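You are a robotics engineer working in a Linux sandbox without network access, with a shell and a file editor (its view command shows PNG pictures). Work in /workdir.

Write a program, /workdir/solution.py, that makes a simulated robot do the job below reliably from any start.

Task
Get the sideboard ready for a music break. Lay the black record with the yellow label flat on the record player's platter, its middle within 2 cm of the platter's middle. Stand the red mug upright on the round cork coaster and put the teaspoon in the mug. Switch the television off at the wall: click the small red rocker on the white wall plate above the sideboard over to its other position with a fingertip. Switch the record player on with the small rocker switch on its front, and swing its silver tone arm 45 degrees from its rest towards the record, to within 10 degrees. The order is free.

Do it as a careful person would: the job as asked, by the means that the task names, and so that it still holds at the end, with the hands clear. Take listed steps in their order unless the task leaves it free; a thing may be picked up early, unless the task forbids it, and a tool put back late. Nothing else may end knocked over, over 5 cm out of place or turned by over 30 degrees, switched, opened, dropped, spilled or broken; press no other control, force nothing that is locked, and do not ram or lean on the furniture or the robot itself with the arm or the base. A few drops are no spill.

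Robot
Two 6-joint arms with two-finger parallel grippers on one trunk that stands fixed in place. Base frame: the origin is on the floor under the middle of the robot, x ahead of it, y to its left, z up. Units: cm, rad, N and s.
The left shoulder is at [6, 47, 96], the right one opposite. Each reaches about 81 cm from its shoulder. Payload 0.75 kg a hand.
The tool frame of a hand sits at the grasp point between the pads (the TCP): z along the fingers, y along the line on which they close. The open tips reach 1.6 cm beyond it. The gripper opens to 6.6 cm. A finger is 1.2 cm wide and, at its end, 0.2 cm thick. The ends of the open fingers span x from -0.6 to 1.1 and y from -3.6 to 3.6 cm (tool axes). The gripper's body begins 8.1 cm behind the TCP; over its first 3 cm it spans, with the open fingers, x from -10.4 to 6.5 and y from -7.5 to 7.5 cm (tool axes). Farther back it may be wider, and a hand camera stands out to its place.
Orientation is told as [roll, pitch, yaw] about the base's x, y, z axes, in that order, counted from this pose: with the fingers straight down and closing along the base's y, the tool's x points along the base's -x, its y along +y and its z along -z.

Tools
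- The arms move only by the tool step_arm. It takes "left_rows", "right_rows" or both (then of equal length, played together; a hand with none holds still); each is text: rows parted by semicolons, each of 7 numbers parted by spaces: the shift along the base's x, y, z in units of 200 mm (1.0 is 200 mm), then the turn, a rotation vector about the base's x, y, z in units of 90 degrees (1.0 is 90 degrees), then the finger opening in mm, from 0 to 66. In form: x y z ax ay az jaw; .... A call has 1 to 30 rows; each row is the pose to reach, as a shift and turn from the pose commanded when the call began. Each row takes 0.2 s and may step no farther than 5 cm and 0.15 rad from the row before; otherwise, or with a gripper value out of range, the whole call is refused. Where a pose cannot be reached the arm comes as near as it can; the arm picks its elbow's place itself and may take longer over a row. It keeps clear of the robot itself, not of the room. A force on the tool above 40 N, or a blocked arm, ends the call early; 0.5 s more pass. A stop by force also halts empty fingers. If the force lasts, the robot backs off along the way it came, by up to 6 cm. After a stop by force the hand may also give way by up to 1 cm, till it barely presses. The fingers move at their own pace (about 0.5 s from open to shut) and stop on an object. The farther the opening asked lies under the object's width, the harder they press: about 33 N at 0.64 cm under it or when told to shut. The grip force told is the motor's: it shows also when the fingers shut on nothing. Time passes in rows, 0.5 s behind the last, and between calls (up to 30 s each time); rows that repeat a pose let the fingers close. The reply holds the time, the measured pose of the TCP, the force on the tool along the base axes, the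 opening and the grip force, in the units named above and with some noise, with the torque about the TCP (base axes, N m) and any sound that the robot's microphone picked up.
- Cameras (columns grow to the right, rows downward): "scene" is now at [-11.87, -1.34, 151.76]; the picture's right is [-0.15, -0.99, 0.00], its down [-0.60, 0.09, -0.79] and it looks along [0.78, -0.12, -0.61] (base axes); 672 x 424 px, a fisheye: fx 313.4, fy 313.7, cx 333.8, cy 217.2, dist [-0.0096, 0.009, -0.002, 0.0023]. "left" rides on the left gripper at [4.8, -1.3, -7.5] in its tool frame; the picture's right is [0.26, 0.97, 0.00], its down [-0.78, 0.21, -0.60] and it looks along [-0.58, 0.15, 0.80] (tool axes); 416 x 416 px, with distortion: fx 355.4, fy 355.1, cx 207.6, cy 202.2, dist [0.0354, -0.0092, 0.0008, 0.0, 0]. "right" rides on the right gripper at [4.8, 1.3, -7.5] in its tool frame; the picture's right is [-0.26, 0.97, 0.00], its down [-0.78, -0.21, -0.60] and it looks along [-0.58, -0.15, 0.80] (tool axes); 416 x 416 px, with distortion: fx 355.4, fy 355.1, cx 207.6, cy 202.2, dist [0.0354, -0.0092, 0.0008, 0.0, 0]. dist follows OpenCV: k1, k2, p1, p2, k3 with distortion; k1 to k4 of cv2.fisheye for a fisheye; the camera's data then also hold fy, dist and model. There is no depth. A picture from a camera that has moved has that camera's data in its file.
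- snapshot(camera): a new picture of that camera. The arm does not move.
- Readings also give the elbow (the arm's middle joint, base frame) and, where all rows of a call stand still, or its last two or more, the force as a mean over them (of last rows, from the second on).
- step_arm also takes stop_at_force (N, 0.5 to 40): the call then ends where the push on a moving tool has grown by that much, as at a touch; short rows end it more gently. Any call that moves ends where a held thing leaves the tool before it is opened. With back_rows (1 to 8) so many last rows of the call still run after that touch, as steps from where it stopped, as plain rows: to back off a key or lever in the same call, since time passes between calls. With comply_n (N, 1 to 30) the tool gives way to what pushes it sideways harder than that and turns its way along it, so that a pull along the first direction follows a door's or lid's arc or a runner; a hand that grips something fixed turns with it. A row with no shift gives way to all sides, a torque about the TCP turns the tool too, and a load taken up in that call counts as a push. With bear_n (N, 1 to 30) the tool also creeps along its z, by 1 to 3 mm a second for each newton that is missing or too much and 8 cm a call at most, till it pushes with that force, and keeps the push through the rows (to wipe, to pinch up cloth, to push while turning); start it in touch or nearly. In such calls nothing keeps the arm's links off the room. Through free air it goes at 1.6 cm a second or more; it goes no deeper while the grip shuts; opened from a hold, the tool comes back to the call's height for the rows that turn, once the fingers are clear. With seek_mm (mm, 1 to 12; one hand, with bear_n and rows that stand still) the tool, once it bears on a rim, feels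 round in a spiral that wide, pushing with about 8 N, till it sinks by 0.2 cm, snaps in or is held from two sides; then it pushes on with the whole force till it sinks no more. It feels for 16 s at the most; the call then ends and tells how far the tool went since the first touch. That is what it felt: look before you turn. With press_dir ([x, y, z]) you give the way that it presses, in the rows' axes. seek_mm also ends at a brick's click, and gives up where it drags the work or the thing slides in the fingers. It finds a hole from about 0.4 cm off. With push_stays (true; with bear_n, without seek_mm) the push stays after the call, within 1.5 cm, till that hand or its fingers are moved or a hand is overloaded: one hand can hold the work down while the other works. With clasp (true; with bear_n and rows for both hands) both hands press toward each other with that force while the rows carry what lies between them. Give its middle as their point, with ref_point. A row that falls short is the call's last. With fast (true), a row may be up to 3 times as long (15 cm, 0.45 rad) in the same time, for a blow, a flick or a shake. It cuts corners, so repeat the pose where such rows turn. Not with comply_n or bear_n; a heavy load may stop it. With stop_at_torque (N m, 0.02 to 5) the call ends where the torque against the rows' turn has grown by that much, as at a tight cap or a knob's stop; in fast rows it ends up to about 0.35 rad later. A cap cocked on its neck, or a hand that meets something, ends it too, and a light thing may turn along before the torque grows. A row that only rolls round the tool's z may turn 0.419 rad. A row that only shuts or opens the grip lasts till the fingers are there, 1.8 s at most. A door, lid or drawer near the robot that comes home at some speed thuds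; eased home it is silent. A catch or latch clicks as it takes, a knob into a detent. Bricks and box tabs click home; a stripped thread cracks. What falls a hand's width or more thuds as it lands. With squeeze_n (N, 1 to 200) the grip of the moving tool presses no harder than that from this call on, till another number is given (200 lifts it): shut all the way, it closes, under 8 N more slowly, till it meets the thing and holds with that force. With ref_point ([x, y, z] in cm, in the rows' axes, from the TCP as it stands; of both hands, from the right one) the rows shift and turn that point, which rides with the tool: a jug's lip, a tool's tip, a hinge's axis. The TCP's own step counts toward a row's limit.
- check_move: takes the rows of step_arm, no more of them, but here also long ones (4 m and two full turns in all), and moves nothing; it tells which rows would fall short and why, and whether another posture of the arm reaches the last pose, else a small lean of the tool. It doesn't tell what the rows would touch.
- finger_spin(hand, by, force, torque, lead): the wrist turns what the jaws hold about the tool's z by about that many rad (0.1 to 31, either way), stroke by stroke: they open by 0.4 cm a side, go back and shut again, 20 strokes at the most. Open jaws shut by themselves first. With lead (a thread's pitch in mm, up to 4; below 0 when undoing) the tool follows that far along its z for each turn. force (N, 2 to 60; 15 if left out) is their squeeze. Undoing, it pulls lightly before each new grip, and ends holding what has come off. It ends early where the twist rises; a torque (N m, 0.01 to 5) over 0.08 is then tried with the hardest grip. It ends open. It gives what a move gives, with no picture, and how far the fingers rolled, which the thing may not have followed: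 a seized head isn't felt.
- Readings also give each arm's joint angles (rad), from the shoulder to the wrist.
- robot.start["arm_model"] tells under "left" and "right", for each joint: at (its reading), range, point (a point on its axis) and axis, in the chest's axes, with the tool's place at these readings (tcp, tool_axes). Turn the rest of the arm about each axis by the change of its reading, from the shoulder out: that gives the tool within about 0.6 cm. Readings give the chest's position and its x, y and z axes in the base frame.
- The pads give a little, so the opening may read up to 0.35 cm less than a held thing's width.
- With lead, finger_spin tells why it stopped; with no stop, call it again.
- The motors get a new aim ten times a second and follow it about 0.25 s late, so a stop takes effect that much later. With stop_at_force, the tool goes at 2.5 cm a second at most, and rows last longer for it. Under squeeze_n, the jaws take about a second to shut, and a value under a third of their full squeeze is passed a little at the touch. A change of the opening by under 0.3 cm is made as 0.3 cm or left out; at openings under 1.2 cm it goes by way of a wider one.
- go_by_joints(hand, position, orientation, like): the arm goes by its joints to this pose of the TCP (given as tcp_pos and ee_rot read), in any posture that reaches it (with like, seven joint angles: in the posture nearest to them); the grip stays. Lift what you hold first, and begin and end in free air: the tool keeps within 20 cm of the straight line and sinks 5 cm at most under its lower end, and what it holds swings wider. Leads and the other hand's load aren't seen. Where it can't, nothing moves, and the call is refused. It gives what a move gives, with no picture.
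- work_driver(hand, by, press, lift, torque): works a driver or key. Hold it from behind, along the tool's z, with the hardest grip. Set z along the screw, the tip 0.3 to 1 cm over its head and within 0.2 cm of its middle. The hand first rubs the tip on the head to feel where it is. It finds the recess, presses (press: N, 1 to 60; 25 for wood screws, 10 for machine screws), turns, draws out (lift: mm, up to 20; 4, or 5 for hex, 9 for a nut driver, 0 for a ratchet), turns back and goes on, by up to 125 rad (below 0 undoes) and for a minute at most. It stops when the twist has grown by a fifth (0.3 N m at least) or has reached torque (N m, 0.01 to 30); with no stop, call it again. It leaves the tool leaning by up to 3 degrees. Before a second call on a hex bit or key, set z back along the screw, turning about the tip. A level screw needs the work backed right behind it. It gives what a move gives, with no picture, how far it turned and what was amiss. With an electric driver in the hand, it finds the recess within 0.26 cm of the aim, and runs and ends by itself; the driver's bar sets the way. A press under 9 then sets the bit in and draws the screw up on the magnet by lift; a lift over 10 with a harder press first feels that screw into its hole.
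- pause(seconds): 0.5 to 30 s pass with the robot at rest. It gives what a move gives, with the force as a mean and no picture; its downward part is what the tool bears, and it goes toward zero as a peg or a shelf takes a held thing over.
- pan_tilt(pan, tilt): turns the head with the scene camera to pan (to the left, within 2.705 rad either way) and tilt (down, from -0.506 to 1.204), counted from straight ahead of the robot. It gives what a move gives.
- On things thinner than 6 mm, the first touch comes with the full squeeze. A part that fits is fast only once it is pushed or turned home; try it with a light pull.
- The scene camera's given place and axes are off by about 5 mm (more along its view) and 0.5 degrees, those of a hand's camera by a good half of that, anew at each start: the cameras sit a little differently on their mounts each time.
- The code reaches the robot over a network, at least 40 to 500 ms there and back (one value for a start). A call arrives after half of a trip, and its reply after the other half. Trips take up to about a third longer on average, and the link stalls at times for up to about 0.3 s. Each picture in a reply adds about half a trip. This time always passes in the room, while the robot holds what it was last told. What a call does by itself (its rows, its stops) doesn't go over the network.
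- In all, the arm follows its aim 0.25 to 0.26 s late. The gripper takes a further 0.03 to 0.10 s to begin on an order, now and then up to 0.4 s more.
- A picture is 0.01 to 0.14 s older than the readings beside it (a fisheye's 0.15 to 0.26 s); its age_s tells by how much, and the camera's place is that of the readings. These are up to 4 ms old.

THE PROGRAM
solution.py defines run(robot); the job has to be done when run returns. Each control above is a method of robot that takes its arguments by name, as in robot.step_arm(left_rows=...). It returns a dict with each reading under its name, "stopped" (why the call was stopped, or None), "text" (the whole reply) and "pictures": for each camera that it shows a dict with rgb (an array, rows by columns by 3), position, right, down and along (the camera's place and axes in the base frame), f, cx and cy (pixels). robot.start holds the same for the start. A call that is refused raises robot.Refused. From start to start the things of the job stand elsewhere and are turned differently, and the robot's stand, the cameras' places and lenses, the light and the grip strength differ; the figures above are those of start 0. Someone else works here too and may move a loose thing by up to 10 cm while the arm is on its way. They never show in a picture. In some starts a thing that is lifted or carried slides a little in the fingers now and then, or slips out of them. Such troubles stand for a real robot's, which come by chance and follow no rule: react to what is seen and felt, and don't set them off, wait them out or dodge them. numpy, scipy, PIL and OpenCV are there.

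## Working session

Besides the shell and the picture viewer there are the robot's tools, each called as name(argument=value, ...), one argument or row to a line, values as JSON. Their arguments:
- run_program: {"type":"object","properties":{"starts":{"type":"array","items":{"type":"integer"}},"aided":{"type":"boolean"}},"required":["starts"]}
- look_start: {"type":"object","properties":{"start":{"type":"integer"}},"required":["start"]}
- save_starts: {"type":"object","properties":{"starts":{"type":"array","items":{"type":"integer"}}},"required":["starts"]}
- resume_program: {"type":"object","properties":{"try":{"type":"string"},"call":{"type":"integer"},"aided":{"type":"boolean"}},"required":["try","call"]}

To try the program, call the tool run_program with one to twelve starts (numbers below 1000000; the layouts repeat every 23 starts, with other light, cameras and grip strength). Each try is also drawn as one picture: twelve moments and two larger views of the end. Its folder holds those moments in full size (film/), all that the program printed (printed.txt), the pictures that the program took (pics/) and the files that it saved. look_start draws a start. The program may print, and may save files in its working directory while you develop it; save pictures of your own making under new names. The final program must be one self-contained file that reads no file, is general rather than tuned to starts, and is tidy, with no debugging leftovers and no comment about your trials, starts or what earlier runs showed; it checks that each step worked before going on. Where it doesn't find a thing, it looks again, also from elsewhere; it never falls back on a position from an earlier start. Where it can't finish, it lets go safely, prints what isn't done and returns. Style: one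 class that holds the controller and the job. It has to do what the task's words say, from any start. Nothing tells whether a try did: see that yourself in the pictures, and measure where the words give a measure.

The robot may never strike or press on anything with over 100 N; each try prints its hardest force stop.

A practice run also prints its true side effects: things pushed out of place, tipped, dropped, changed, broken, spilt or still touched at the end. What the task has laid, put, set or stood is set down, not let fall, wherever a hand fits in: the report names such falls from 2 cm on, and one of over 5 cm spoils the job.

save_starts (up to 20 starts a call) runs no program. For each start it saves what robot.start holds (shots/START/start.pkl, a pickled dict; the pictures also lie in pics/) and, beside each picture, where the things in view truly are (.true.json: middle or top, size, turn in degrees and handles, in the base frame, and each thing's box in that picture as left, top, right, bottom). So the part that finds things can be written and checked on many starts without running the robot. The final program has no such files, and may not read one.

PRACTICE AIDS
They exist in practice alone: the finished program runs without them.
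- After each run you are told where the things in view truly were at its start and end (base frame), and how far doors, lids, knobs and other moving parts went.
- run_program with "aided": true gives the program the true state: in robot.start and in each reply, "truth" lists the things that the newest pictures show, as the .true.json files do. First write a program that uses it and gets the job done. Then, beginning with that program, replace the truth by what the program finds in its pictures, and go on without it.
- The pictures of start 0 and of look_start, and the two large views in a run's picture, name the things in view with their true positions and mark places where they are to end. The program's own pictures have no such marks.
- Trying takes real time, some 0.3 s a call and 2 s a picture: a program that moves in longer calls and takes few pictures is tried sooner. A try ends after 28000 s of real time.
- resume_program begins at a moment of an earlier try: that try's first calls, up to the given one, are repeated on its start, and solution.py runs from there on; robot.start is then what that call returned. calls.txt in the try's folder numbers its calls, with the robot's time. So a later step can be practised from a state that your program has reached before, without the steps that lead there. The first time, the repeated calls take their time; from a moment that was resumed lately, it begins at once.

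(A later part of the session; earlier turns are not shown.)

```bash
cd /workdir/dev; cat d_job.py; cat tail_dev.py; cat build.sh
```

```text
    # ------------------------------------------------------------ finding the things

    def enter(self, view, name):
        """Finds a thing in a picture, along with what belongs to it."""
        if not self.find(view, name):
            return False
        if name == 'player':
            self.put('tone arm', frame(TONE_PIVOT), np.zeros(6), 'player')
            self.put('player rocker', frame(PLAYER_ROCKER), [0.05] * 3 + [0, ROCKER_THROW, 0], 'player')
        if name == 'record' and self.place(name)[2] > BOARD + 3 and self.miss('record') > 15:
            self.put('jar', self.pose(name), np.zeros(6))
        if name == 'mug':
            self.turn_to_fit(view, 'mug', np.arange(0, 360, 5), 'red', HANDLE_LINE)
        return True

    def turn_to_fit(self, view, name, yaws, cue, points, beside=None):
        """Turns a thing about its own axis till some of its points show the cue best; returns the yaw."""
        parent, base = self.nodes[name]
        pose, eye = self.pose(name) @ spin(2, -yaw_of(base)), self.place(view['camera'])

        def shown(points, yaw):
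            world = apply(pose @ spin(2, yaw * DEG), points)
            pixels = self.pixels(view, world)
            seen = sample(view['free'], pixels) > 0.99
            if name == 'mug':
                seen &= ~hidden_by(SHAPES[name][0]['planes'] @ inverse(pose), world, eye, 0.5)
            return np.where(seen, np.minimum(sample(view['cues'][cue], pixels), 0.5), 0.03).mean()

        scores = [shown(points, yaw) - (0 if beside is None else shown(beside, yaw)) for yaw in yaws]
        best = yaws[np.argmax(ndimage.gaussian_filter1d(scores, 1))] * DEG
        self.put(name, pose @ spin(2, best) if parent is None else base @ spin(2, best - yaw_of(base)),
                 [0.4, 0.4, 0, 0, 0, 0] if parent is None else np.zeros(6), parent)
        view['scan'] = scores
        return best

    def survey(self, names):
        """Parks the arms and finds things in the head camera's picture; returns those that it missed."""
        for hand in HANDS:
            self.park(hand)
        view = self.snapshot('scene')
        self.learn(view)
        return [name for name in names if not self.enter(view, name)]

    def search(self, *names):
        """Finds things with the head camera, turned if need be, or else with the hands' cameras."""
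        missing = names
        for pan, tilt in ((-0.15, 0.85), (0.35, 0.7), (-0.55, 0.7)):
            if missing and (pan, tilt) != self.head:
                self.head = pan, tilt
                self.command('pan_tilt', pan=pan, tilt=tilt)
            missing = missing and self.survey(missing)
        for y in (-25, -45, -5, 15) if 'player' in self.nodes and 'wall plate' in self.nodes else ():
            if missing:
                target = np.array([*self.place('player')[:2] + (0, y - 12), BOARD])
                view = self.view_of(self.nearest_hand(target), target, 42, 'room', ALL_ROUND)
                missing = [name for name in missing if not self.enter(view, name)]
        if missing:
            raise RuntimeError('cannot find the ' + ' or the '.join(missing))

    def nearest_hand(self, place):
        return min(HANDS, key=lambda hand: np.linalg.norm(place - SHOULDER[hand]) - 12 * (hand in self.calibrated))

    def use(self, hand):
        """Gets an arm ready: the other one parked, its own errors learnt from a few different looks."""
        self.park(HANDS[hand == 'right'])
        self.set_jaws(hand, WIDE)
        if hand in self.calibrated:
            return
        options = [(name, self.viewpoints(hand, apply(self.pose(name), point), 37, ALL_ROUND, name, least=7))
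                   for name, point in (('player', (2, -4, 8)), ('record', (0, 0, 0))) if name in self.nodes]
        options, used, good = [found for _, found in options if found], [], 0
        for found in options * 6:
            used.append(max(found, key=lambda o: o[0] + 0.6 * min([2] + [np.linalg.norm(o[1] - q) for q in used]))[1])
            self.travel(hand, used[-1])
            good += bool(self.look(hand))
            if good == 3:
                return self.calibrated.add(hand)
        raise RuntimeError(f'the {hand} camera cannot make out the player')

    def view_of(self, hand, target, distance, owner, sights):
        """Takes a picture of a point with a hand's camera, from a side not tried before."""
        self.use(hand)
        options = self.viewpoints(hand, target, distance, sights, owner)
        if not options:
            raise RuntimeError(f'the {hand} camera cannot get a view of the {owner}')
        tried = self.tried_views.setdefault(owner, [])
        joints = max(options, key=lambda o: o[0] - 0.15 * np.linalg.norm(o[1] - self.joints[hand])
                     - sum(np.linalg.norm(o[1] - q) < 0.7 for q in tried))[1]
        tried.append(joints)
        self.travel(hand, joints)
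        view = self.snapshot(hand)
        self.learn(view, [name for name in LANDMARKS if name != owner])
        return view

    def inspect(self, name):
        """Measures a loose thing from close above."""
        for _ in range(3):
            if name not in self.nodes:
                self.search(name)
            middle = self.place(name) + UP * (MUG_HEIGHT - 2 if name == 'mug' else 0)
            if self.enter(self.view_of(self.nearest_hand(middle), middle, 30, name, ALL_ROUND), name):
                return
        raise RuntimeError(f'cannot make out the {name}')

    def miss(self, name):
        """How far a thing is from where it belongs, seen from above."""
        goal = apply(self.pose('player'), PLATTER) if name == 'record' else self.place(GOES_TO[name])
        return np.linalg.norm((self.place(name) - goal)[:2])

    # ------------------------------------------------------------ carrying

    def best_placing(self, hand, name, support, held, near, obstacles):
        """The best way to set down a thing held like this: (score, tool poses on its support, joints)."""
        base, body = self.pose(support), hand_points(JAWS_TO_LEAVE[name])
        around, load = self.obstacles([name, support]), hull_points(name, held)
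        load = load[apply(inverse(held), load)[:, 2] > 0.5] if name == 'mug' else load[:0]
        best = None
        for liking, stroke in placings(name, held, support):
            poses = [base @ pose for pose in stroke]
            rated = self.rate(hand, poses, obstacles, body[body[:, 2] < -0.5])
            if rated:
                room = min(gap(around, apply(pose, load)) for pose in poses) if len(load) else 1
                score = rated[0] + liking - 0.12 * np.linalg.norm(rated[1][0] - near) + min(room, 1)
                if room > 0.15 and (best is None or score > best[0]):
                    best = score, stroke, rated[1][0]
        return best

    def plan(self, name, support):
        """The best way to take a thing so that it can be set down: (hand, tool poses on it, joints), or None."""
        pose, obstacles, picks = self.pose(name), self.obstacles([name]), []
        body = hand_points(JAWS_TO_TAKE[name])
        for hand, (liking, stroke) in itertools.product(HANDS, grasps(name)):
            rated = self.rate(hand, [pose @ p for p in stroke], obstacles, body[body[:, 2] < -0.5])
            if rated and self.clearance(hand, rated[1][0], obstacles, hand_points(WIDE)) > 1:
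                picks.append((rated[0] + liking + 0.3 * (hand in self.calibrated), hand, stroke, rated[1][0]))
        plans = []
        for score, hand, stroke, joints in sorted(picks, key=lambda pick: -pick[0]):
            placing = self.best_placing(hand, name, support, in_hand(name, stroke[-1]), joints, obstacles)
            plans += [(score + placing[0], hand, stroke, joints)] if placing else []
            if len(plans) == 25:
                break
        return max(plans, key=lambda plan: plan[0])[1:] if plans else None

    def pick(self, name, hand, stroke, joints):
        """Goes to a thing, looks whether it is still there, takes it and lifts it."""
        self.use(hand)
        self.travel(hand, joints)
        self.loosen(name, [0.3, 0.3, 0, 0, 0, 0.02 * (name == 'spoon')])
        if name not in self.look(hand, name):
            self.forget(name)
            raise RuntimeError(f'the {name} is no longer where it was')
        _, near, grip = [self.pose(name) @ pose for pose in stroke]
        self.set_jaws(hand, JAWS_TO_TAKE[name])
        self.settle(hand, near)
        if self.glide(hand, grip, step=0.6) > 0.9:
            raise RuntimeError(f'something is in the way at the {name}')
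        self.set_jaws(hand, 0)
        held = in_hand(name, inverse(self.pose(name)) @ self.pose(hand))
        self.put(name, held, [0.25] * 3 + [2 * DEG] * 3, hand)
        self.held[hand] = name
        self.check_grip(hand)
        self.glide(hand, raised(grip, 4.5))
        self.check_grip(hand)

    def check_grip(self, hand):
        least, most = HELD_WIDTH[self.held[hand]]
        if not least < self.opening[hand] < most:
            raise RuntimeError(f'the {self.held[hand]} is not properly in the fingers')

    def set_down(self, name, support, hand):
        """Takes the held thing to its place, lets go and draws back."""
        held = inverse(self.pose(hand)) @ self.pose(name)
        placing = self.best_placing(hand, name, support, held, self.joints[hand], self.obstacles())
        if placing is None:
            raise RuntimeError(f'no way to set the {name} down')
        self.travel(hand, placing[2])
        self.check_grip(hand)
        self.look(hand, name)
        self.look('scene', name)
        _, near, end = [self.pose(support) @ pose for pose in placing[1]]
        self.settle(hand, near, within=0.25)
        self.glide(hand, end, step=0.5)
        self.set_jaws(hand, JAWS_TO_LEAVE[name])
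        lying, level = self.pose(name), self.place(support)[2] + TOP_OF.get(support, PLATTER[2])
        self.held[hand] = None
        self.forget(name)
        if support != 'mug':
            self.put(name, frame((*lying[:2, 3], level)) @ spin(2, yaw_of(lying)), [0.6, 0.6, 0, 0, 0, 0])
        if support in TOP_OF:
            self.glide(hand, raised(end, 3), raised(backed(end, 3), 5))
        else:
            self.glide(hand, backed(end, 4), raised(backed(end, 6), 4))
        self.set_jaws(hand, WIDE)

    def carry(self, name, support):
        """Moves a thing that has just been measured; False where neither arm can."""
        plan = self.plan(name, support)
        if plan is not None:
            self.pick(name, *plan)
            self.set_down(name, support, plan[0])
        return plan is not None

    def free_spots(self, name):
        """Bare places on the sideboard, first those that both arms reach well."""
        obstacles = self.obstacles([name, 'room'])
        places = apply(self.pose('player'), block(np.arange(-9, 16, 2), np.arange(-70, -20, 2), [0]))
        places = [place for place in places
                  if gap(obstacles, place + np.vstack([drum(4.5, 0.1, 9), drum(2, 0.1, 9)])) > 1.5]
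        return sorted(places, key=lambda place: max(np.linalg.norm(place - SHOULDER[hand]) for hand in HANDS))

    def set_aside(self, name):
        """Moves a thing to a free spot, from where the other arm can take it on."""
        for place in self.free_spots(name)[:12:3]:
            self.put('free spot', frame(place), np.zeros(6))
            if self.carry(name, 'free spot'):
                return True
        return False

    def push_record(self):
        """Slides the record to the platter's middle, with two fingertips against its rim."""
        def stroke(tilt, roll):
            start, goal = self.place('record'), apply(self.pose('player'), PLATTER)
            azimuth = np.arctan2(goal[1] - start[1], goal[0] - start[0])
            tool = pointing((0, 0, 0), 0, tilt * DEG, roll * DEG)
            pad = apply(tool, np.linspace(*finger(1, 0, FINGER[:2]).reshape(2, 4, 3), 20).reshape(-1, 3))
            level = pad[:, 2].min() + 0.85
            leading = pad[np.argmax(pad[:, 0] - 4 * abs(pad[:, 2] - level)), 0]
            touching = spin(2, azimuth) @ frame((-np.sqrt(RECORD_RADIUS ** 2 - 4) - leading, 0, 0.1 - level)) @ tool
            behind = frame(start - 1.3 * spin(2, azimuth)[:3, 0]) @ touching
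            return [raised(backed(behind, 2), 4), raised(behind, 2), behind, frame(goal) @ touching]

        ways = itertools.product(range(-45, 66, 10), (0, 180))
        hand, way, joints = self.best_stroke([(0, stroke(*way), way) for way in ways], 4.0, ['record'])
        self.use(hand)
        self.travel(hand, joints)
        self.look(hand)
        _, above, behind, end = stroke(*way)
        self.set_jaws(hand, 4.0)
        self.settle(hand, above, behind, within=0.25)
        self.glide(hand, end, step=0.5)
        back = frame(1.2 * unit(behind[:3, 3] - end[:3, 3])) @ end
        self.glide(hand, back, raised(back, 5))
        self.put('record', self.pose('player') @ frame(PLATTER), [0.6, 0.6, 0, 0, 0, 0])

    # ------------------------------------------------------------ tone arm and rockers

    def best_stroke(self, options, opening, without):
        """Of (liking, tool poses, tag) the best for either hand: (hand, tag, joints at its start)."""
        obstacles, body, rated = self.obstacles(without), hand_points(opening), []
        for (liking, stroke, tag), hand in itertools.product(options, HANDS):
            entry = self.rate(hand, stroke, obstacles, body[body[:, 2] < -1])
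            if entry and self.clearance(hand, entry[1][0], obstacles, hand_points(WIDE)) > 1:
                rated.append((entry[0] + liking + 0.3 * (hand in self.calibrated), hand, tag, entry[1][0]))
        if not rated:
            raise RuntimeError(f'cannot reach the {without[0]}')
        return max(rated, key=lambda entry: entry[0])[1:]

    def tone_arm_angle(self):
        """Measures how far the tone arm stands from its rest, toward the record."""
        middle = apply(self.pose('player'), TONE_PIVOT + (-8, 3, 0))
        view = self.view_of(self.nearest_hand(middle), middle, 34, 'tone arm', ALL_ROUND)
        tube = block(np.arange(-12.5, -2.5, 0.5), (-0.15, 0, 0.15), [0.8])
        return -self.turn_to_fit(view, 'tone arm', np.arange(-60, 6, 0.5), 'white', tube,
                                 np.vstack([tube + (0, side, 0) for side in (-1.1, 1.1)]))

    def swing_tone_arm(self, start):
        """Takes the tone arm lightly by its pin and leads it round."""
        def stroke(azimuth, tilt, roll):
            pins = [apply(self.pose('player') @ frame(TONE_PIVOT) @ spin(2, -angle), TONE_PIN + (0, 0, 0.2))
                    for angle in np.linspace(start, TONE_GOAL, 7)]
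            arc = [backed(pointing(pin, azimuth * DEG, tilt * DEG, roll * DEG), TIP - 0.7) for pin in pins]
            return [raised(backed(arc[0], 4), 2), raised(arc[0], 2), *arc, raised(backed(arc[-1], 2), 4)]

        ways = itertools.product(range(-90, 91, 15), (15, 30, 45), (0, 180))
        hand, way, joints = self.best_stroke([(-0.01 * way[1], stroke(*way), way) for way in ways], 3.0, ['tone arm'])
        self.use(hand)
        self.travel(hand, joints)
        self.look(hand)
        _, near, pin, *arc, away = stroke(*way)
        self.set_jaws(hand, 3.0)
        self.settle(hand, near)
        self.settle(hand, pin, within=0.25)
        self.set_jaws(hand, 0, squeeze=12)
        if self.opening[hand] > 0.4:
            self.glide(hand, *arc)
        self.set_jaws(hand, 2.6)
        self.glide(hand, raised(backed(self.pose(hand), 2), 4))
        self.nodes['tone arm'] = ('player', frame(TONE_PIVOT) @ spin(2, -TONE_GOAL))

    def rocker_lean(self, name):
        """Measures a rocker's lean from the side: above zero, its lower half stands out."""
        parent, base = self.nodes[name]
        middle = self.place(name)
        view = self.view_of(self.nearest_hand(middle), middle, 17, name, ASIDE)
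        self.put(name, frame(base[:3, 3]), [0.05] * 3 + [0, ROCKER_THROW, 0], parent)
        self.learn(view, [name])
        return self.errors[self.slots[name]][4]

    def press_rocker(self, name, lean):
        """Presses the half of a rocker that stands out, with the shut fingertips."""
        depth, _, height = ROCKER_SIZE[name]

        def stroke(azimuth, tilt, roll):
            seat = self.pose(self.nodes[name][0]) @ frame(self.nodes[name][1][:3, 3] + self.errors[self.slots[name]][:3])
            tool = pointing((0, 0, 0), azimuth * DEG, tilt * DEG, roll * DEG)
            tips = apply(tool, np.vstack([finger(side, 0, FINGER[:1]) for side in (1, -1)]))
            leading = np.average(tips, 0, np.exp(8 * tips[:, 0]))
            spot = apply(spin(1, -np.sign(lean) * ROCKER_THROW), (-depth, 0, -np.sign(lean) * 0.6 * height))
            pressed = frame(spot - leading) @ tool
            return [seat @ pose for pose in (backed(frame((-2, 0, 0)) @ pressed, 3.5), frame((-1.6, 0, 0)) @ pressed,
                                             frame((0.2, 0, 0)) @ pressed)]

        ways = itertools.product(range(-30, 31, 15), range(45, 106, 10), (0, 90, 180, -90))
        hand, way, joints = self.best_stroke(
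            [(-0.015 * np.hypot(way[0], way[1] - 90), stroke(*way), way) for way in ways], 0, [name])
        self.use(hand)
        self.travel(hand, joints)
        self.look(hand)
        away, near, pressed = stroke(*way)
        self.set_jaws(hand, 0, squeeze=15)
        self.settle(hand, near, within=0.1)
        self.glide(hand, pressed, step=0.3)
        self.glide(hand, near, away)
        self.set_jaws(hand, WIDE)

    # ------------------------------------------------------------ the job

    def work(self):
        self.search('player', 'wall plate', 'record', 'radio', 'mug', 'coaster', 'spoon')
        self.inspect('coaster')
        self.inspect('mug')
        self.inspect('record')
        if not self.carry('record', 'player'):
            self.inspect('mug')
            self.carry('mug', 'coaster') or self.set_aside('mug')
            self.inspect('record')
            self.carry('record', 'player')
        self.inspect('record')
        print('miss', self.miss('record'))
        self.push_record()
        self.inspect('record')
        print('miss', self.miss('record'))
        if self.miss('mug') > 2:
            self.inspect('mug')
            if not self.carry('mug', 'coaster'):
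                self.set_aside('mug')
                self.inspect('mug')
                self.carry('mug', 'coaster')
        self.inspect('mug')
        self.inspect('spoon')
        self.carry('spoon', 'mug')
        self.view_of('right', self.place('mug') + 7 * UP, 26, 'mug', ALL_ROUND)
        self.swing_tone_arm(self.tone_arm_angle())
        print('tone', self.tone_arm_angle() / DEG)
        for name in ROCKER_SIZE:
            lean = self.rocker_lean(name)
            self.press_rocker(name, ROCKER_THROW * (1 if name == 'player rocker' else -1))
            print(name, lean / DEG, self.rocker_lean(name) / DEG)
        self.survey([])


import pickle, traceback, time
class Dev(MusicBreak):
    "practice only: logs calls and views"
    LOG, VIEWS = [], []
    def say(self, *a): print(f"[{self.reply['t']:.0f}]", *a, file=self.out, flush=True)
    def command(self, call, **k):
        r = super().command(call, **k)
        self.LOG.append((call, k, {n: v for n, v in r.items() if n != 'pictures'}))
        h = k.get('hand') or ('left' if 'left_rows' in k else 'right')
        tx = r['text']; snd = [l for l in tx.split('\n') if 'sound' in l.lower() or 'click' in l or 'thud' in l]
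        self.say(' ', len(self.LOG), call[:4], h[0], self.place(h).round(2), 'jaw', self.opening[h], 'F', r[h + '_ft_force'], r['stopped'] or '', *snd)
        return r
    def snapshot(self, eye):
        v = super().snapshot(eye); v['n'] = len(self.VIEWS)
        self.VIEWS.append(dict(eye=eye, picture=v['picture'], fits=[], reply={n: x for n, x in self.reply.items() if n != 'pictures'}, before=self.state()))
        return v
    def state(self):
        import copy
        return copy.deepcopy({k: v for k, v in self.__dict__.items() if k not in ('robot', 'out', 'reply')})
    def learn(self, view, names=LANDMARKS):
        view.pop('fit', None); view['shares'] = {}
        ok = super().learn(view, names)
        if 'fit' in view:
            self.VIEWS[view['n']]['fits'].append(dict(fit=view['fit'], ok=ok, poses={n: self.pose(n) for n in [*self.nodes, *HANDS]}))
            self.say('view', view['n'], view['eye'], {k: round(float(x), 2) for k, x in view['shares'].items()}, 'z2 %.0f' % view['fit'][-1], 'ok' if ok else 'NONE')
        return ok
    def find(self, view, name):
        ok = super().find(view, name)
        self.say('find', view['n'], name, ok, 'score %.2f' % view.get('scores', {}).get(name, 0), *((self.place(name).round(2), round(yaw_of(self.pose(name)) / DEG)) if ok else ()))
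        return ok
    def glide(self, hand, *goals, **k):
        d = super().glide(hand, *goals, **k)
        self.say('   glide err', (self.place(hand) - goals[-1][:3, 3]).round(2), 'rot %.1f' % (np.linalg.norm(turn_of(inverse(self.pose(hand)) @ goals[-1])) / DEG))
        return d
def _wrap(n):
    def f(self, *a, **k):
        self.say('>>', n, *[x for x in a if isinstance(x, (str, float))])
        r = getattr(MusicBreak, n)(self, *a, **k)
        if isinstance(r, (float, bool, np.floating, np.bool_)): self.say('<<', n, r)
        return r
    return f
for _n in 'inspect push_record set_aside plan pick set_down swing_tone_arm tone_arm_angle rocker_lean press_rocker search recover'.split():
    if hasattr(MusicBreak, _n): setattr(Dev, _n, _wrap(_n))
def run(robot):
    np.set_printoptions(precision=2, suppress=True, linewidth=200)
    Dev.out = open('trace.txt', 'w'); Dev.LOG, Dev.VIEWS = [], []
    job = Dev(robot)
    try:
        job.work()
    except Exception:
        print(traceback.format_exc()[-700:])
    pickle.dump(dict(start=robot.start, log=Dev.LOG, views=Dev.VIEWS, end=job.state()), open('log.pkl', 'wb'))
cd /workdir/dev; cat a_head.py b_model.py c_move.py d_job.py tail_${1:-dev}.py > ../solution.py; python -m py_compile ../solution.py
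```

```bash
cd /workdir/runs/008_start3; cat trace.txt | cut -c1-220; cat printed.txt; cat /workdir/dev/off.py; cat /workdir/dev/o4.py
```

```text
[0] >> search player wall plate record radio mug coaster spoon
[1]   1 pan_ r [ 33.73 -24.76 110.7 ] jaw 6.6 F [3.3, 0.4, 2.6] 
[3]   2 go_b r [ 29.76 -57.07 111.51] jaw 6.6 F [9.3, -2.7, 8.3] 
[5]   3 go_b l [ 44.42  30.41 114.59] jaw 6.6 F [15.9, -7.9, 10.7] 
[7]   4 go_b l [ 30.73  54.55 111.58] jaw 6.6 F [8.7, 1.0, 8.2] 
[7] view 0 scene {'player': 0.99} z2 1 ok
[7] find 0 player True score 0.54 [52.73 12.03 69.  ] 0
[7] view 0 scene {'wall rocker': 0.95} z2 2 ok
[7] find 0 wall plate True score 0.00 [ 76.5  -30.02  96.25] 0
[7] view 0 scene {'record': 1.0} z2 13 ok
[7] find 0 record True score 1.00 [ 59.13 -30.91  78.92] 0
[7] find 0 radio True score 0.84 [ 54.5 -56.   69. ] 0
[7] find 0 mug True score 0.96 [ 38.  -50.5  69. ] 0
[7] find 0 coaster True score 0.82 [ 52. -12.  69.] 0
[7] find 0 spoon True score 0.73 [ 44.5 -26.   69. ] 38
[7] >> inspect coaster
[12]   5 go_b r [38.32 -1.46 97.92] jaw 6.6 F [-10.3, -17.9, -3.4] 
[12] view 1 right {'player': 1.0} z2 2 ok
[15]   6 go_b r [ 52.31 -28.69 105.43] jaw 6.6 F [17.6, 6.8, 5.5] 
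[15] view 2 right {'record': 1.0} z2 5 ok
[18]   7 go_b r [ 52.86  -0.65 117.63] jaw 6.6 F [-10.7, -9.5, 4.1] 
[20]   8 go_b r [ 40.07   7.49 101.41] jaw 6.6 F [-8.7, -20.8, -3.6] 
[20] view 3 right {'player': 0.98, 'player rocker': 0.9, 'record': 1.0} z2 5 ok
[22]   9 go_b r [46.19 -9.96 88.77] jaw 6.6 F [10.3, 15.6, -4.3] 
[22] view 4 right {} z2 0 NONE
[22] view 4 right {'coaster': 0.9} z2 1 ok
[22] find 4 coaster True score 0.74 [ 51.62 -12.    69.  ] 0
[22] >> inspect mug
[25]   10 go_b r [ 36.71 -44.96  96.71] jaw 6.6 F [12.1, 4.8, -1.3] 
[25] view 5 right {} z2 0 NONE
[25] view 5 right {'mug': 0.66} z2 4 ok
[25] find 5 mug True score 0.45 [ 37.66 -50.83  69.  ] 0
[25] >> inspect record
[28]   11 go_b r [ 52.98 -31.49  98.36] jaw 6.6 F [-11.1, -5.1, 0.5] 
[28] view 6 right {} z2 0 NONE
[28] view 6 right {'record': 1.0} z2 3 ok
[28] find 6 record True score 0.98 [ 59.65 -31.34  77.99] 0
[28] >> plan record player
[28] >> pick record right
[33]   12 go_b r [ 47.53 -24.32  87.91] jaw 6.6 F [2.6, 1.3, 4.3] 
[34]   13 go_b r [ 47.6  -24.17  82.05] jaw 6.6 F [-6.1, -9.9, 7.8] 
[34] view 7 right {'record': 0.99} z2 8 ok
[36]   14 step r [ 47.71 -24.69  81.92] jaw 3.99 F [-5.7, -9.5, 8.0] 
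[38]   15 step r [ 49.29 -25.21  78.68] jaw 3.99 F [-7.7, -8.2, 8.4] 
[38]    glide err [-0.1  -0.08 -0.2 ] rot 0.2
[38]   16 step r [ 49.45 -25.11  78.8 ] jaw 3.99 F [-5.1, -5.4, 0.7] 
[38]    glide err [ 0.07  0.02 -0.08] rot 0.1
[40]   17 step r [ 52.49 -27.02  78.88] jaw 3.99 F [-8.3, -7.0, 7.8] 
[40]    glide err [-0.1  -0.04 -0.  ] rot 0.2
[41]   18 step r [ 52.61 -26.97  78.89] jaw 0.09 F [-8.4, -6.5, 9.4] 
[43]   19 step r [ 52.51 -27.14  82.65] jaw 0.09 F [7.6, 9.4, -12.7] 
[43]    glide err [-0.08 -0.16 -0.73] rot 0.9
[43] >> set_down record player right
[45]   20 go_b r [44.71  1.12 91.6 ] jaw 0.09 F [-0.7, -1.0, -9.3] 
[46]   21 go_b r [42.41  9.57 84.78] jaw 0.09 F [-7.6, -15.6, 6.2] 
[46] view 8 right {'player': 0.89, 'record': 1.0} z2 8 ok
[46] view 9 scene {'player': 0.95, 'wall rocker': 1.0, 'record': 0.63} z2 3 ok
[48]   22 step r [42.29  9.47 81.84] jaw 0.09 F [-6.5, -16.3, 6.7] 
[48]    glide err [ 0.06 -0.11  0.03] rot 0.3
[51]   23 step r [42.44  9.79 78.25] jaw 0.45 F [-8.1, -14.2, 10.7] 
[51]    glide err [0.22 0.22 1.13] rot 1.5
[52]   24 step r [42.34  9.85 78.17] jaw 1.77 F [0.1, -0.4, -1.1] 
[55]   25 step r [37.39  6.13 81.91] jaw 1.77 F [6.5, 14.2, -11.6] 
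[55]    glide err [-0.39 -0.39 -1.85] rot 2.3
[56]   26 step r [37.3   6.07 81.91] jaw 6.57 F [4.3, 10.1, -9.5] 
[56] >> inspect record
[58]   27 go_b r [ 53.51 -22.33 103.92] jaw 6.57 F [14.6, 6.9, -0.6] 
[60]   28 go_b r [ 29.86 -56.89 110.77] jaw 6.57 F [9.9, -2.6, 6.1] 
[62]   29 go_b l [ 43.26  14.2  102.06] jaw 6.6 F [-14.8, 14.6, -6.9] 
[62] view 10 left {'player': 0.59, 'player rocker': 0.7, 'record': 0.6} z2 4 ok
[66]   30 go_b l [ 47.72  15.92 103.56] jaw 6.6 F [17.0, -12.2, 5.2] 
[66] view 11 left {'player': 0.6, 'player rocker': 0.44, 'record': 0.55} z2 9 ok
[71]   31 go_b l [ 49.59  13.43 104.3 ] jaw 6.6 F [-13.6, 15.2, -6.4] 
[71] view 12 left {'player': 0.64, 'player rocker': 0.44, 'record': 0.69} z2 2 ok
[73]   32 go_b l [47.33 13.49 97.64] jaw 6.6 F [-13.8, 16.3, -4.7] 
[73] view 13 left {'player': 0.5, 'player rocker': 0.4} z2 4 ok
[73] view 13 left {'record': 0.65} z2 1 ok
[73] find 13 record True score 0.94 [48.26 14.2  76.8 ] 0
[73] >> push_record
[77]   33 go_b l [38.31 10.44 83.62] jaw 6.6 F [2.0, -2.1, 5.4] 
[77] view 14 left {'player': 0.5, 'record': 0.74} z2 14 ok
[79]   34 step l [38.53 10.72 83.48] jaw 3.99 F [2.7, -2.9, 3.9] 
[81]   35 step l [38.42 11.01 77.53] jaw 3.99 F [3.0, -1.9, 5.0] 
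[81]    glide err [-0.08  0.27  0.08] rot 0.4
[82]   36 step l [38.63 10.58 77.53] jaw 3.99 F [-9.4, 10.9, 5.1] 
[82]    glide err [ 0.12 -0.16  0.08] rot 0.4
[85]   37 step l [43.77 12.7  77.2 ] jaw 3.99 F [-13.0, 10.9, 3.2] 
[85]    glide err [-0.12  0.01 -0.08] rot 0.4
[87]   38 step l [42.8  12.33 81.64] jaw 3.99 F [0.2, 0.5, -8.5] 
[87]    glide err [ 0.03  0.05 -0.68] rot 0.9
[87] >> inspect record
[88]   39 step l [42.79 12.28 81.73] jaw 6.6 F [1.8, -2.3, -7.9] 
[90]   40 go_b l [48.27 14.21 96.46] jaw 6.6 F [0.4, -1.3, -7.7] 
[90] view 15 left {'player': 0.3} z2 2 NONE
[90] view 15 left {'record': 0.6} z2 4 ok
[90] find 15 record True score 0.97 [51.63 15.68 76.66] 0
[90] >> inspect mug
[93]   41 go_b l [ 30.39  54.65 111.31] jaw 6.6 F [8.7, 1.2, 8.2] 
[94]   42 go_b r [ 33.18 -51.42  96.89] jaw 6.57 F [0.9, -0.9, 5.2] 
[94] view 16 right {} z2 0 NONE
[94] view 16 right {'mug': 0.65} z2 3 ok
[94] find 16 mug True score 0.34 [ 38.22 -49.86  69.  ] 0
[94] >> plan mug coaster
[94] >> pick mug right
[98]   43 go_b r [ 35.68 -47.26  83.74] jaw 6.57 F [1.8, -0.7, 5.7] 
[98] view 17 right {'mug': 0.64} z2 2 ok
[100]   44 step r [ 35.81 -47.27  83.68] jaw 3.57 F [0.3, -0.8, 4.6] 
[101]   45 step r [ 35.1  -47.52  80.67] jaw 3.57 F [2.6, 1.8, 6.0] 
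[101]    glide err [-0.01  0.11  0.1 ] rot 0.7
[103]   46 step r [ 34.82 -47.88  76.54] jaw 3.57 F [-1.8, 0.7, 6.7] 
[103]    glide err [-0.14 -0.05 -0.06] rot 0.5
[104]   47 step r [ 34.87 -47.91  76.5 ] jaw 0.57 F [-0.6, 0.6, 7.6] 
[106]   48 step r [ 35.1  -47.7   80.76] jaw 0.57 F [-0.3, -0.5, -14.1] 
[106]    glide err [ 0.14  0.14 -0.34] rot 0.4
[106] >> set_down mug coaster right
[108]   49 go_b r [ 30.07 -47.5   92.79] jaw 0.54 F [12.5, 0.5, -5.8] 
[109]   50 go_b r [ 47.89 -32.54  94.93] jaw 0.48 F [-15.6, -7.1, -6.8] 
[111]   51 go_b r [ 47.98 -13.17  81.26] jaw 0.48 F [-17.8, -17.9, -0.8] 
[111] view 18 right {'mug': 0.26} z2 1 NONE
[111] view 19 scene {'player': 0.54, 'player rocker': 1.0, 'wall rocker': 1.0, 'record': 0.55} z2 3 ok
[113]   52 step r [ 48.18 -13.51  78.02] jaw 0.48 F [3.9, 2.4, 1.4] 
[113]    glide err [-0.07 -0.3  -0.28] rot 0.4
[114]   53 step r [ 48.32 -13.05  78.48] jaw 0.48 F [-17.8, -17.7, 0.5] 
[114]    glide err [0.07 0.16 0.18] rot 0.3
[115]   54 step r [ 48.02 -13.25  77.95] jaw 0.48 F [6.7, 5.5, -0.1] 
[115]    glide err [-0.23 -0.04 -0.35] rot 0.4
[116]   55 step r [ 48.52 -13.1   78.73] jaw 0.48 F [-11.9, -10.5, -5.1] 
[116]    glide err [0.27 0.12 0.43] rot 0.4
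[117]   56 step r [ 48.22 -13.25  77.09] jaw 0.48 F [4.7, 4.0, 5.2] 
[117]    glide err [-0.02 -0.03  0.18] rot 0.6
[119]   57 step r [ 48.25 -13.27  77.12] jaw 3.39 F [-11.6, -11.6, 0.1] 
[121]   58 step r [ 48.37 -12.59  84.29] jaw 3.39 F [1.0, -1.1, -9.3] 
[121]    glide err [ 0.24  0.11 -0.57] rot 0.7
[122]   59 step r [ 48.36 -12.52  84.53] jaw 6.57 F [1.1, 0.5, -7.0] 
[122] >> inspect mug
[124]   60 go_b r [ 51.22 -16.79  96.55] jaw 6.57 F [20.1, 16.7, 1.7] 
[124] view 20 right {'player': 0.28, 'player rocker': 0.0, 'record': 0.33} z2 3 NONE
[124] view 20 right {'mug': 0.75} z2 4 ok
[124] find 20 mug True score 0.43 [ 51.86 -12.62  69.6 ] 0
[124] >> inspect spoon
[127]   61 go_b r [ 44.5  -24.82  89.7 ] jaw 6.57 F [15.4, 12.6, -3.9] 
[127] view 21 right {} z2 0 NONE
[127] view 21 right {'spoon': 0.82} z2 1 ok
[127] find 21 spoon True score 0.89 [ 44.27 -25.04  69.  ] 38
[127] >> plan spoon mug
[127] >> pick spoon right
[132]   62 go_b r [ 40.92 -27.55  75.35] jaw 6.57 F [12.1, 7.4, -8.1] 
[132] view 22 right {'spoon': 0.74} z2 4 ok
[133]   63 step r [ 40.67 -27.58  75.39] jaw 3.18 F [4.2, 2.9, -8.9] 
[134]   64 step r [ 41.86 -27.47  72.35] jaw 3.18 F [-9.7, -5.4, 6.8] 
[134]    glide err [0.19 0.05 0.35] rot 0.7
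[136]   65 step r [ 41.76 -27.52  72.02] jaw 3.18 F [-9.6, -3.9, 5.0] 
[136]    glide err [ 0.09 -0.    0.02] rot 0.5
[137]   66 step r [ 41.67 -27.6   70.7 ] jaw 3.18 F [-12.7, -8.5, 13.0] 
[137]    glide err [ 0.   -0.08  0.2 ] rot 0.2
[138]   67 step r [ 41.81 -27.69  70.69] jaw 1.08 F [-7.2, -5.9, 10.6] 
[140]   68 step r [ 41.43 -27.51  74.35] jaw 1.08 F [10.8, 5.5, -10.6] 
[140]    glide err [-0.24  0.   -0.65] rot 1.0
[140] >> set_down spoon mug right
[141]   69 go_b r [ 41.51 -27.48  80.13] jaw 1.08 F [0.5, -0.3, -8.8] 
[143]   70 go_b r [ 45.1  -26.97  98.51] jaw 1.08 F [12.7, 11.6, 0.3] 
[145]   71 go_b r [ 53.22 -12.73  92.18] jaw 1.08 F [-9.3, -12.4, 4.4] 
[145] view 23 right {'spoon': 0.9} z2 2 ok
[145] view 24 scene {'player': 0.94, 'player rocker': 1.0, 'wall rocker': 1.0, 'record': 0.57} z2 0 ok
[148]   72 step r [ 52.9  -12.55  85.85] jaw 1.08 F [-9.1, -12.2, 5.6] 
[148]    glide err [-0.25  0.08 -0.22] rot 0.6
[148]   73 step r [ 53.18 -12.76  85.94] jaw 1.08 F [-6.8, -7.2, 0.7] 
[148]    glide err [ 0.03 -0.13 -0.14] rot 0.5
[151]   74 step r [ 53.15 -12.73  81.41] jaw 1.08 F [-7.3, -12.1, 8.2] 
[151]    glide err [-0.   -0.1   0.34] rot 0.4
[153]   75 step r [ 53.15 -12.72  81.42] jaw 2.58 F [-2.0, -2.6, 0.8] 
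[155]   76 step r [ 47.49 -11.51  86.34] jaw 2.58 F [8.1, 13.1, -10.0] 
[155]    glide err [-0.04  0.12 -0.59] rot 1.0
[157]   77 step r [ 47.46 -11.62  86.3 ] jaw 6.6 F [0.7, -2.5, 1.1] 
[159]   78 go_b r [ 42.72 -11.61  90.62] jaw 6.6 F [2.3, -0.5, -8.3] 
[159] view 25 right {'player rocker': 0.65} z2 4 ok
[159] >> tone_arm_angle
[162]   79 go_b r [ 29.63 -56.63 111.23] jaw 6.6 F [10.4, -2.8, 6.5] 
[164]   80 go_b l [43.13  9.26 99.39] jaw 6.6 F [-15.4, 13.1, -6.8] 
[164] view 26 left {'player': 0.81, 'record': 0.6} z2 2 ok
[164] << tone_arm_angle 0.008726646259971648
[164] >> swing_tone_arm 0.008726646259971648
[167]   81 go_b l [44.33  0.95 86.34] jaw 6.6 F [-14.2, 16.7, 1.7] 
[167] view 27 left {'player': 0.88} z2 1 ok
[169]   82 step l [44.62  0.9  86.22] jaw 3.0 F [-4.6, 6.2, 3.1] 
[170]   83 step l [45.02  0.27 82.29] jaw 3.0 F [-14.2, 17.4, 2.5] 
[170]    glide err [-0.1   0.05 -0.08] rot 0.4
[171]   84 step l [45.17  0.06 80.61] jaw 3.0 F [-3.0, 2.6, 4.7] 
[171]    glide err [ 0.06 -0.16  0.24] rot 0.6
[172]   85 step l [45.18  0.35 80.26] jaw 3.0 F [1.3, -1.1, 3.1] 
[172]    glide err [ 0.06  0.13 -0.11] rot 0.3
[174]   86 step l [44.91  0.53 79.96] jaw 0.75 F [-2.8, 0.4, 4.7] 
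[178]   87 step l [49.54 10.99 79.99] jaw 0.72 F [6.5, -6.8, -2.8] 
[178]    glide err [-0.15 -0.04 -0.38] rot 0.5
[179]   88 step l [49.61 11.16 80.01] jaw 2.61 F [0.1, -1.5, -2.5] 
[181]   89 step l [49.52 11.78 85.54] jaw 2.61 F [2.5, -2.9, -8.4] 
[181]    glide err [ 0.26  0.26 -0.4 ] rot 1.1
[181] >> tone_arm_angle
[182]   90 step l [49.59 11.82 85.62] jaw 6.6 F [4.8, -4.1, -7.8] 
[183]   91 go_b l [38.35 11.28 95.33] jaw 6.6 F [11.6, -12.3, 0.0] 
[183] view 28 left {'player': 0.85, 'record': 0.66} z2 10 ok
[183] << tone_arm_angle 0.8377580409572782
[183] >> rocker_lean wall rocker
[186]   92 go_b l [ 30.33  54.72 111.19] jaw 6.6 F [10.7, 2.0, 5.4] 
[190]   93 go_b r [ 54.53 -37.08 106.67] jaw 6.6 F [1.9, -0.4, 7.6] 
[192]   94 go_b r [ 68.35 -34.29  98.77] jaw 6.6 F [-14.7, -3.6, 3.4] 
[192] view 29 right {} z2 0 NONE
[192] view 29 right {'wall rocker': 0.49} z2 3 NONE
[192] << rocker_lean 0.0
[192] >> press_rocker wall rocker -0.20943951023931956
[195]   95 go_b r [ 67.42 -29.37  97.73] jaw 6.6 F [-12.1, -6.7, 5.5] 
[195] view 30 right {'wall rocker': 1.0} z2 6 ok
[198]   96 step r [ 67.16 -29.54  97.75] jaw 0.0 F [-9.1, -3.4, 4.8] 
[200]   97 step r [ 71.53 -29.29  97.59] jaw 0.0 F [-17.6, -5.4, 3.5] 
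[200]    glide err [-0.12  0.04 -0.31] rot 0.3
[201]   98 step r [ 71.68 -29.28  97.62] jaw 0.0 F [-6.2, -0.9, -4.8] 
[201]    glide err [ 0.02  0.04 -0.29] rot 0.5
[202]   99 step r [ 71.71 -29.36  97.83] jaw 0.0 F [10.1, 3.6, -3.9] 
[202]    glide err [ 0.05 -0.04 -0.07] rot 0.2
[204]   100 step r [ 73.26 -29.46  98.32] jaw 0.0 F [-27.1, -6.5, 4.4] 
[204]    glide err [-0.19 -0.14  0.41] rot 0.5
[206]   101 step r [ 67.81 -29.28  96.68] jaw 0.0 F [17.2, 6.1, -8.9] 
[206]    glide err [ 0.03  0.04 -0.92] rot 1.0
[207]   102 step r [ 67.72 -29.32  96.75] jaw 6.6 F [13.1, 5.2, -8.5] 
[207] >> rocker_lean wall rocker
[209]   103 go_b r [ 68.54 -24.44  96.97] jaw 6.6 F [-15.4, -11.6, 4.2] 
[209] view 31 right {} z2 0 NONE
[209] view 31 right {'wall rocker': 0.53} z2 0 ok
[209] << rocker_lean -0.0691846253033465
[209] >> rocker_lean player rocker
miss 4.435118022767182
miss 0.7199103750711333
tone 48.0
wall rocker 0.0 -3.963987037075757
Traceback (most recent call last):
  File "solution.py", line 1355, in run
    job.work()
    ~~~~~~~~^^
  File "solution.py", line 1301, in work
    lean = self.rocker_lean(name)
  File "solution.py", line 1344, in f
    r = getattr(MusicBreak, n)(self, *a, **k)
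  File "solution.py", line 1239, in rocker_lean
    view = self.view_of(self.nearest_hand(middle), middle, 17, name, ASIDE)
  File "solution.py", line 1030, in view_of
    raise RuntimeError(f'the {hand} camera cannot get a view of the {owner}')
RuntimeError: the right camera cannot get a view of the player rocker

"offline replay helpers"
import pickle,sys,glob,json,time
src=open('/workdir/dev/a_head.py').read()+open('/workdir/dev/b_model.py').read()+open('/workdir/dev/c_move.py').read()+open('/workdir/dev/d_job.py').read()
open('/tmp/ab.py','w').write(src);exec(compile(src,'/tmp/ab.py','exec'))
np.set_printoptions(precision=2,suppress=True,linewidth=200)
class Fake:
    def __init__(s,start): s.start=start
    def snapshot(s,camera): return {'pictures':{camera:s.pic}}
def draw(view,scale=1):
    im=(255*(view['picture']['rgb'][:,:,::-1]/255)**.75).astype(np.uint8);im=cv2.resize(im,None,fx=scale,fy=scale,interpolation=cv2.INTER_CUBIC)
    if 'fit' in view:
        px,good,free=view['fit'][:3]
        for u,g,f in zip(px,good,free): cv2.circle(im,tuple(np.round(((u+.5)*scale-.5)*16).astype(int)),14,(0,255,0) if g else (0,0,255) if f else (255,128,0),-1,cv2.LINE_AA,4)
    return im
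def tile(ims,cols,out='/workdir/dev/s.png',scale=1):
    ims=ims+[ims[0]*0]*(-len(ims)%cols);cv2.imwrite(out,cv2.resize(np.vstack([np.hstack(ims[i:i+cols]) for i in range(0,len(ims),cols)]),None,fx=scale,fy=scale,interpolation=cv2.INTER_AREA))
LAY=pickle.load(open('/workdir/dev/layouts.pkl','rb'))
TN={'player':'record player','record':'sea songs record','mug':'red mug','coaster':'cork coaster','spoon':'teaspoon','wall plate':'television fused spur switch'}
def err(m,s,n):
    T=LAY[s%23].get(TN[n])
    if T is None or n not in m.nodes: return None
    p=np.array(T['pivot'] if n=='wall plate' else T['centre'][:2]+[T['foot_top_z'][0]]);e=m.place(n)-p
    if n=='spoon': e[2]=wrap(yaw_of(m.pose(n))-(T['yaw']+90)*DEG)/DEG
    if n=='player': e[2]=yaw_of(m.pose(n))/DEG
    return e
RUNS={0:'005_start0',23:'005_start23',46:'005_start46',3:'006_start3',4:'006_start4',5:'006_start5',8:'006_start8'}
def replay(s):
    L=pickle.load(open(f'/workdir/runs/{RUNS[s]}/log.pkl','rb'));rb=Fake(L[0][1]);m=MusicBreak(rb)
    for n,r in L[1:]:
        if 't' in r: m.take_readings(r)
        if n=='snap':
            (eye,rb.pic),=r['pictures'].items();yield m,eye
def survey(m,v):
    for n in ('player','record','radio','mug','coaster','spoon','wall plate'): m.find(v,n)
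    m.put('tone arm',frame(TONE_PIVOT),np.zeros(6),'player');m.put('player rocker',frame(PLAYER_ROCKER),[.1,.1,.1,0,ROCKER_THROW,0],'player')
    m.put('jar',m.pose('record'),np.zeros(6))
from off import *
st=pickle.load(open('../shots/0/start.pkl','rb'))
def world(s):
    m=MusicBreak(Fake(st));T=LAY[s];o=np.array(T['sea songs record']['centre'])-[60,-31,78.1];Z=np.zeros(6)
    m.put('player',frame(o+[52.4,12,69]),Z);m.put('tone arm',frame(TONE_PIVOT),Z,'player');m.put('player rocker',frame(PLAYER_ROCKER),Z,'player')
    m.put('wall plate',frame(o+[75.5,-29.3,96.8]),Z);m.put('wall rocker',np.eye(4),Z,'wall plate');m.put('radio',frame(o+[54.4,-56,69]),Z)
    for n in('record','jar'): m.put(n,frame(o+[60,-31,78]),Z)
    t=T['red mug'];m.put('mug',frame([*t['centre'][:2],69])@spin(2,t['yaw']*DEG)@frame((-1.65,0,0)),Z)
    m.put('coaster',frame([*T['cork coaster']['centre'][:2],69]),Z);t=T['teaspoon'];m.put('spoon',frame([*t['centre'][:2],69])@spin(2,(t['yaw']+90)*DEG),Z)
    m.calibrated={'right'};return m
def desc(p): z=p[:3,2];return f"az{np.degrees(np.arctan2(z[1],z[0])):.0f} t{np.degrees(np.arccos(-z[2])):.0f}"
def do(m,n,sup=None):
    sup=sup or GOES_TO[n];p=m.plan(n,sup)
    if p is None: return None
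    h,stk,q=p;held=in_hand(n,stk[-1]);g=m.pose(n)@stk[-1];b=m.best_placing(h,n,sup,held,q,m.obstacles([n]));e=m.pose(sup)@b[1][-1]
    m.put(n,m.pose('player')@frame(PLATTER) if n=='record' else e@held,np.zeros(6));return f"{n[:3]} {h[0]} {desc(g)}>{desc(e)} {b[0]:.1f}"
def aside(m,n):
    for p in m.free_spots(n)[:12:3]:
        m.put('free spot',frame(p),np.zeros(6));r=do(m,n,'free spot')
        if r: return f'aside {p[:2]} {r}, {do(m,n)}'
def one(s):
    m=world(s);t=time.time();r=do(m,'record');o=[r,do(m,'mug') or aside(m,'mug')] if r else [do(m,'mug'),do(m,'record')];o.append(do(m,'spoon') or aside(m,'spoon'));return s,*o
if __name__=='__main__':
    from multiprocessing import Pool
    print(links('right',PARKED['right'])[2][:3,3])
    for r in Pool(2).map(one,range(23)): print(*r)
```

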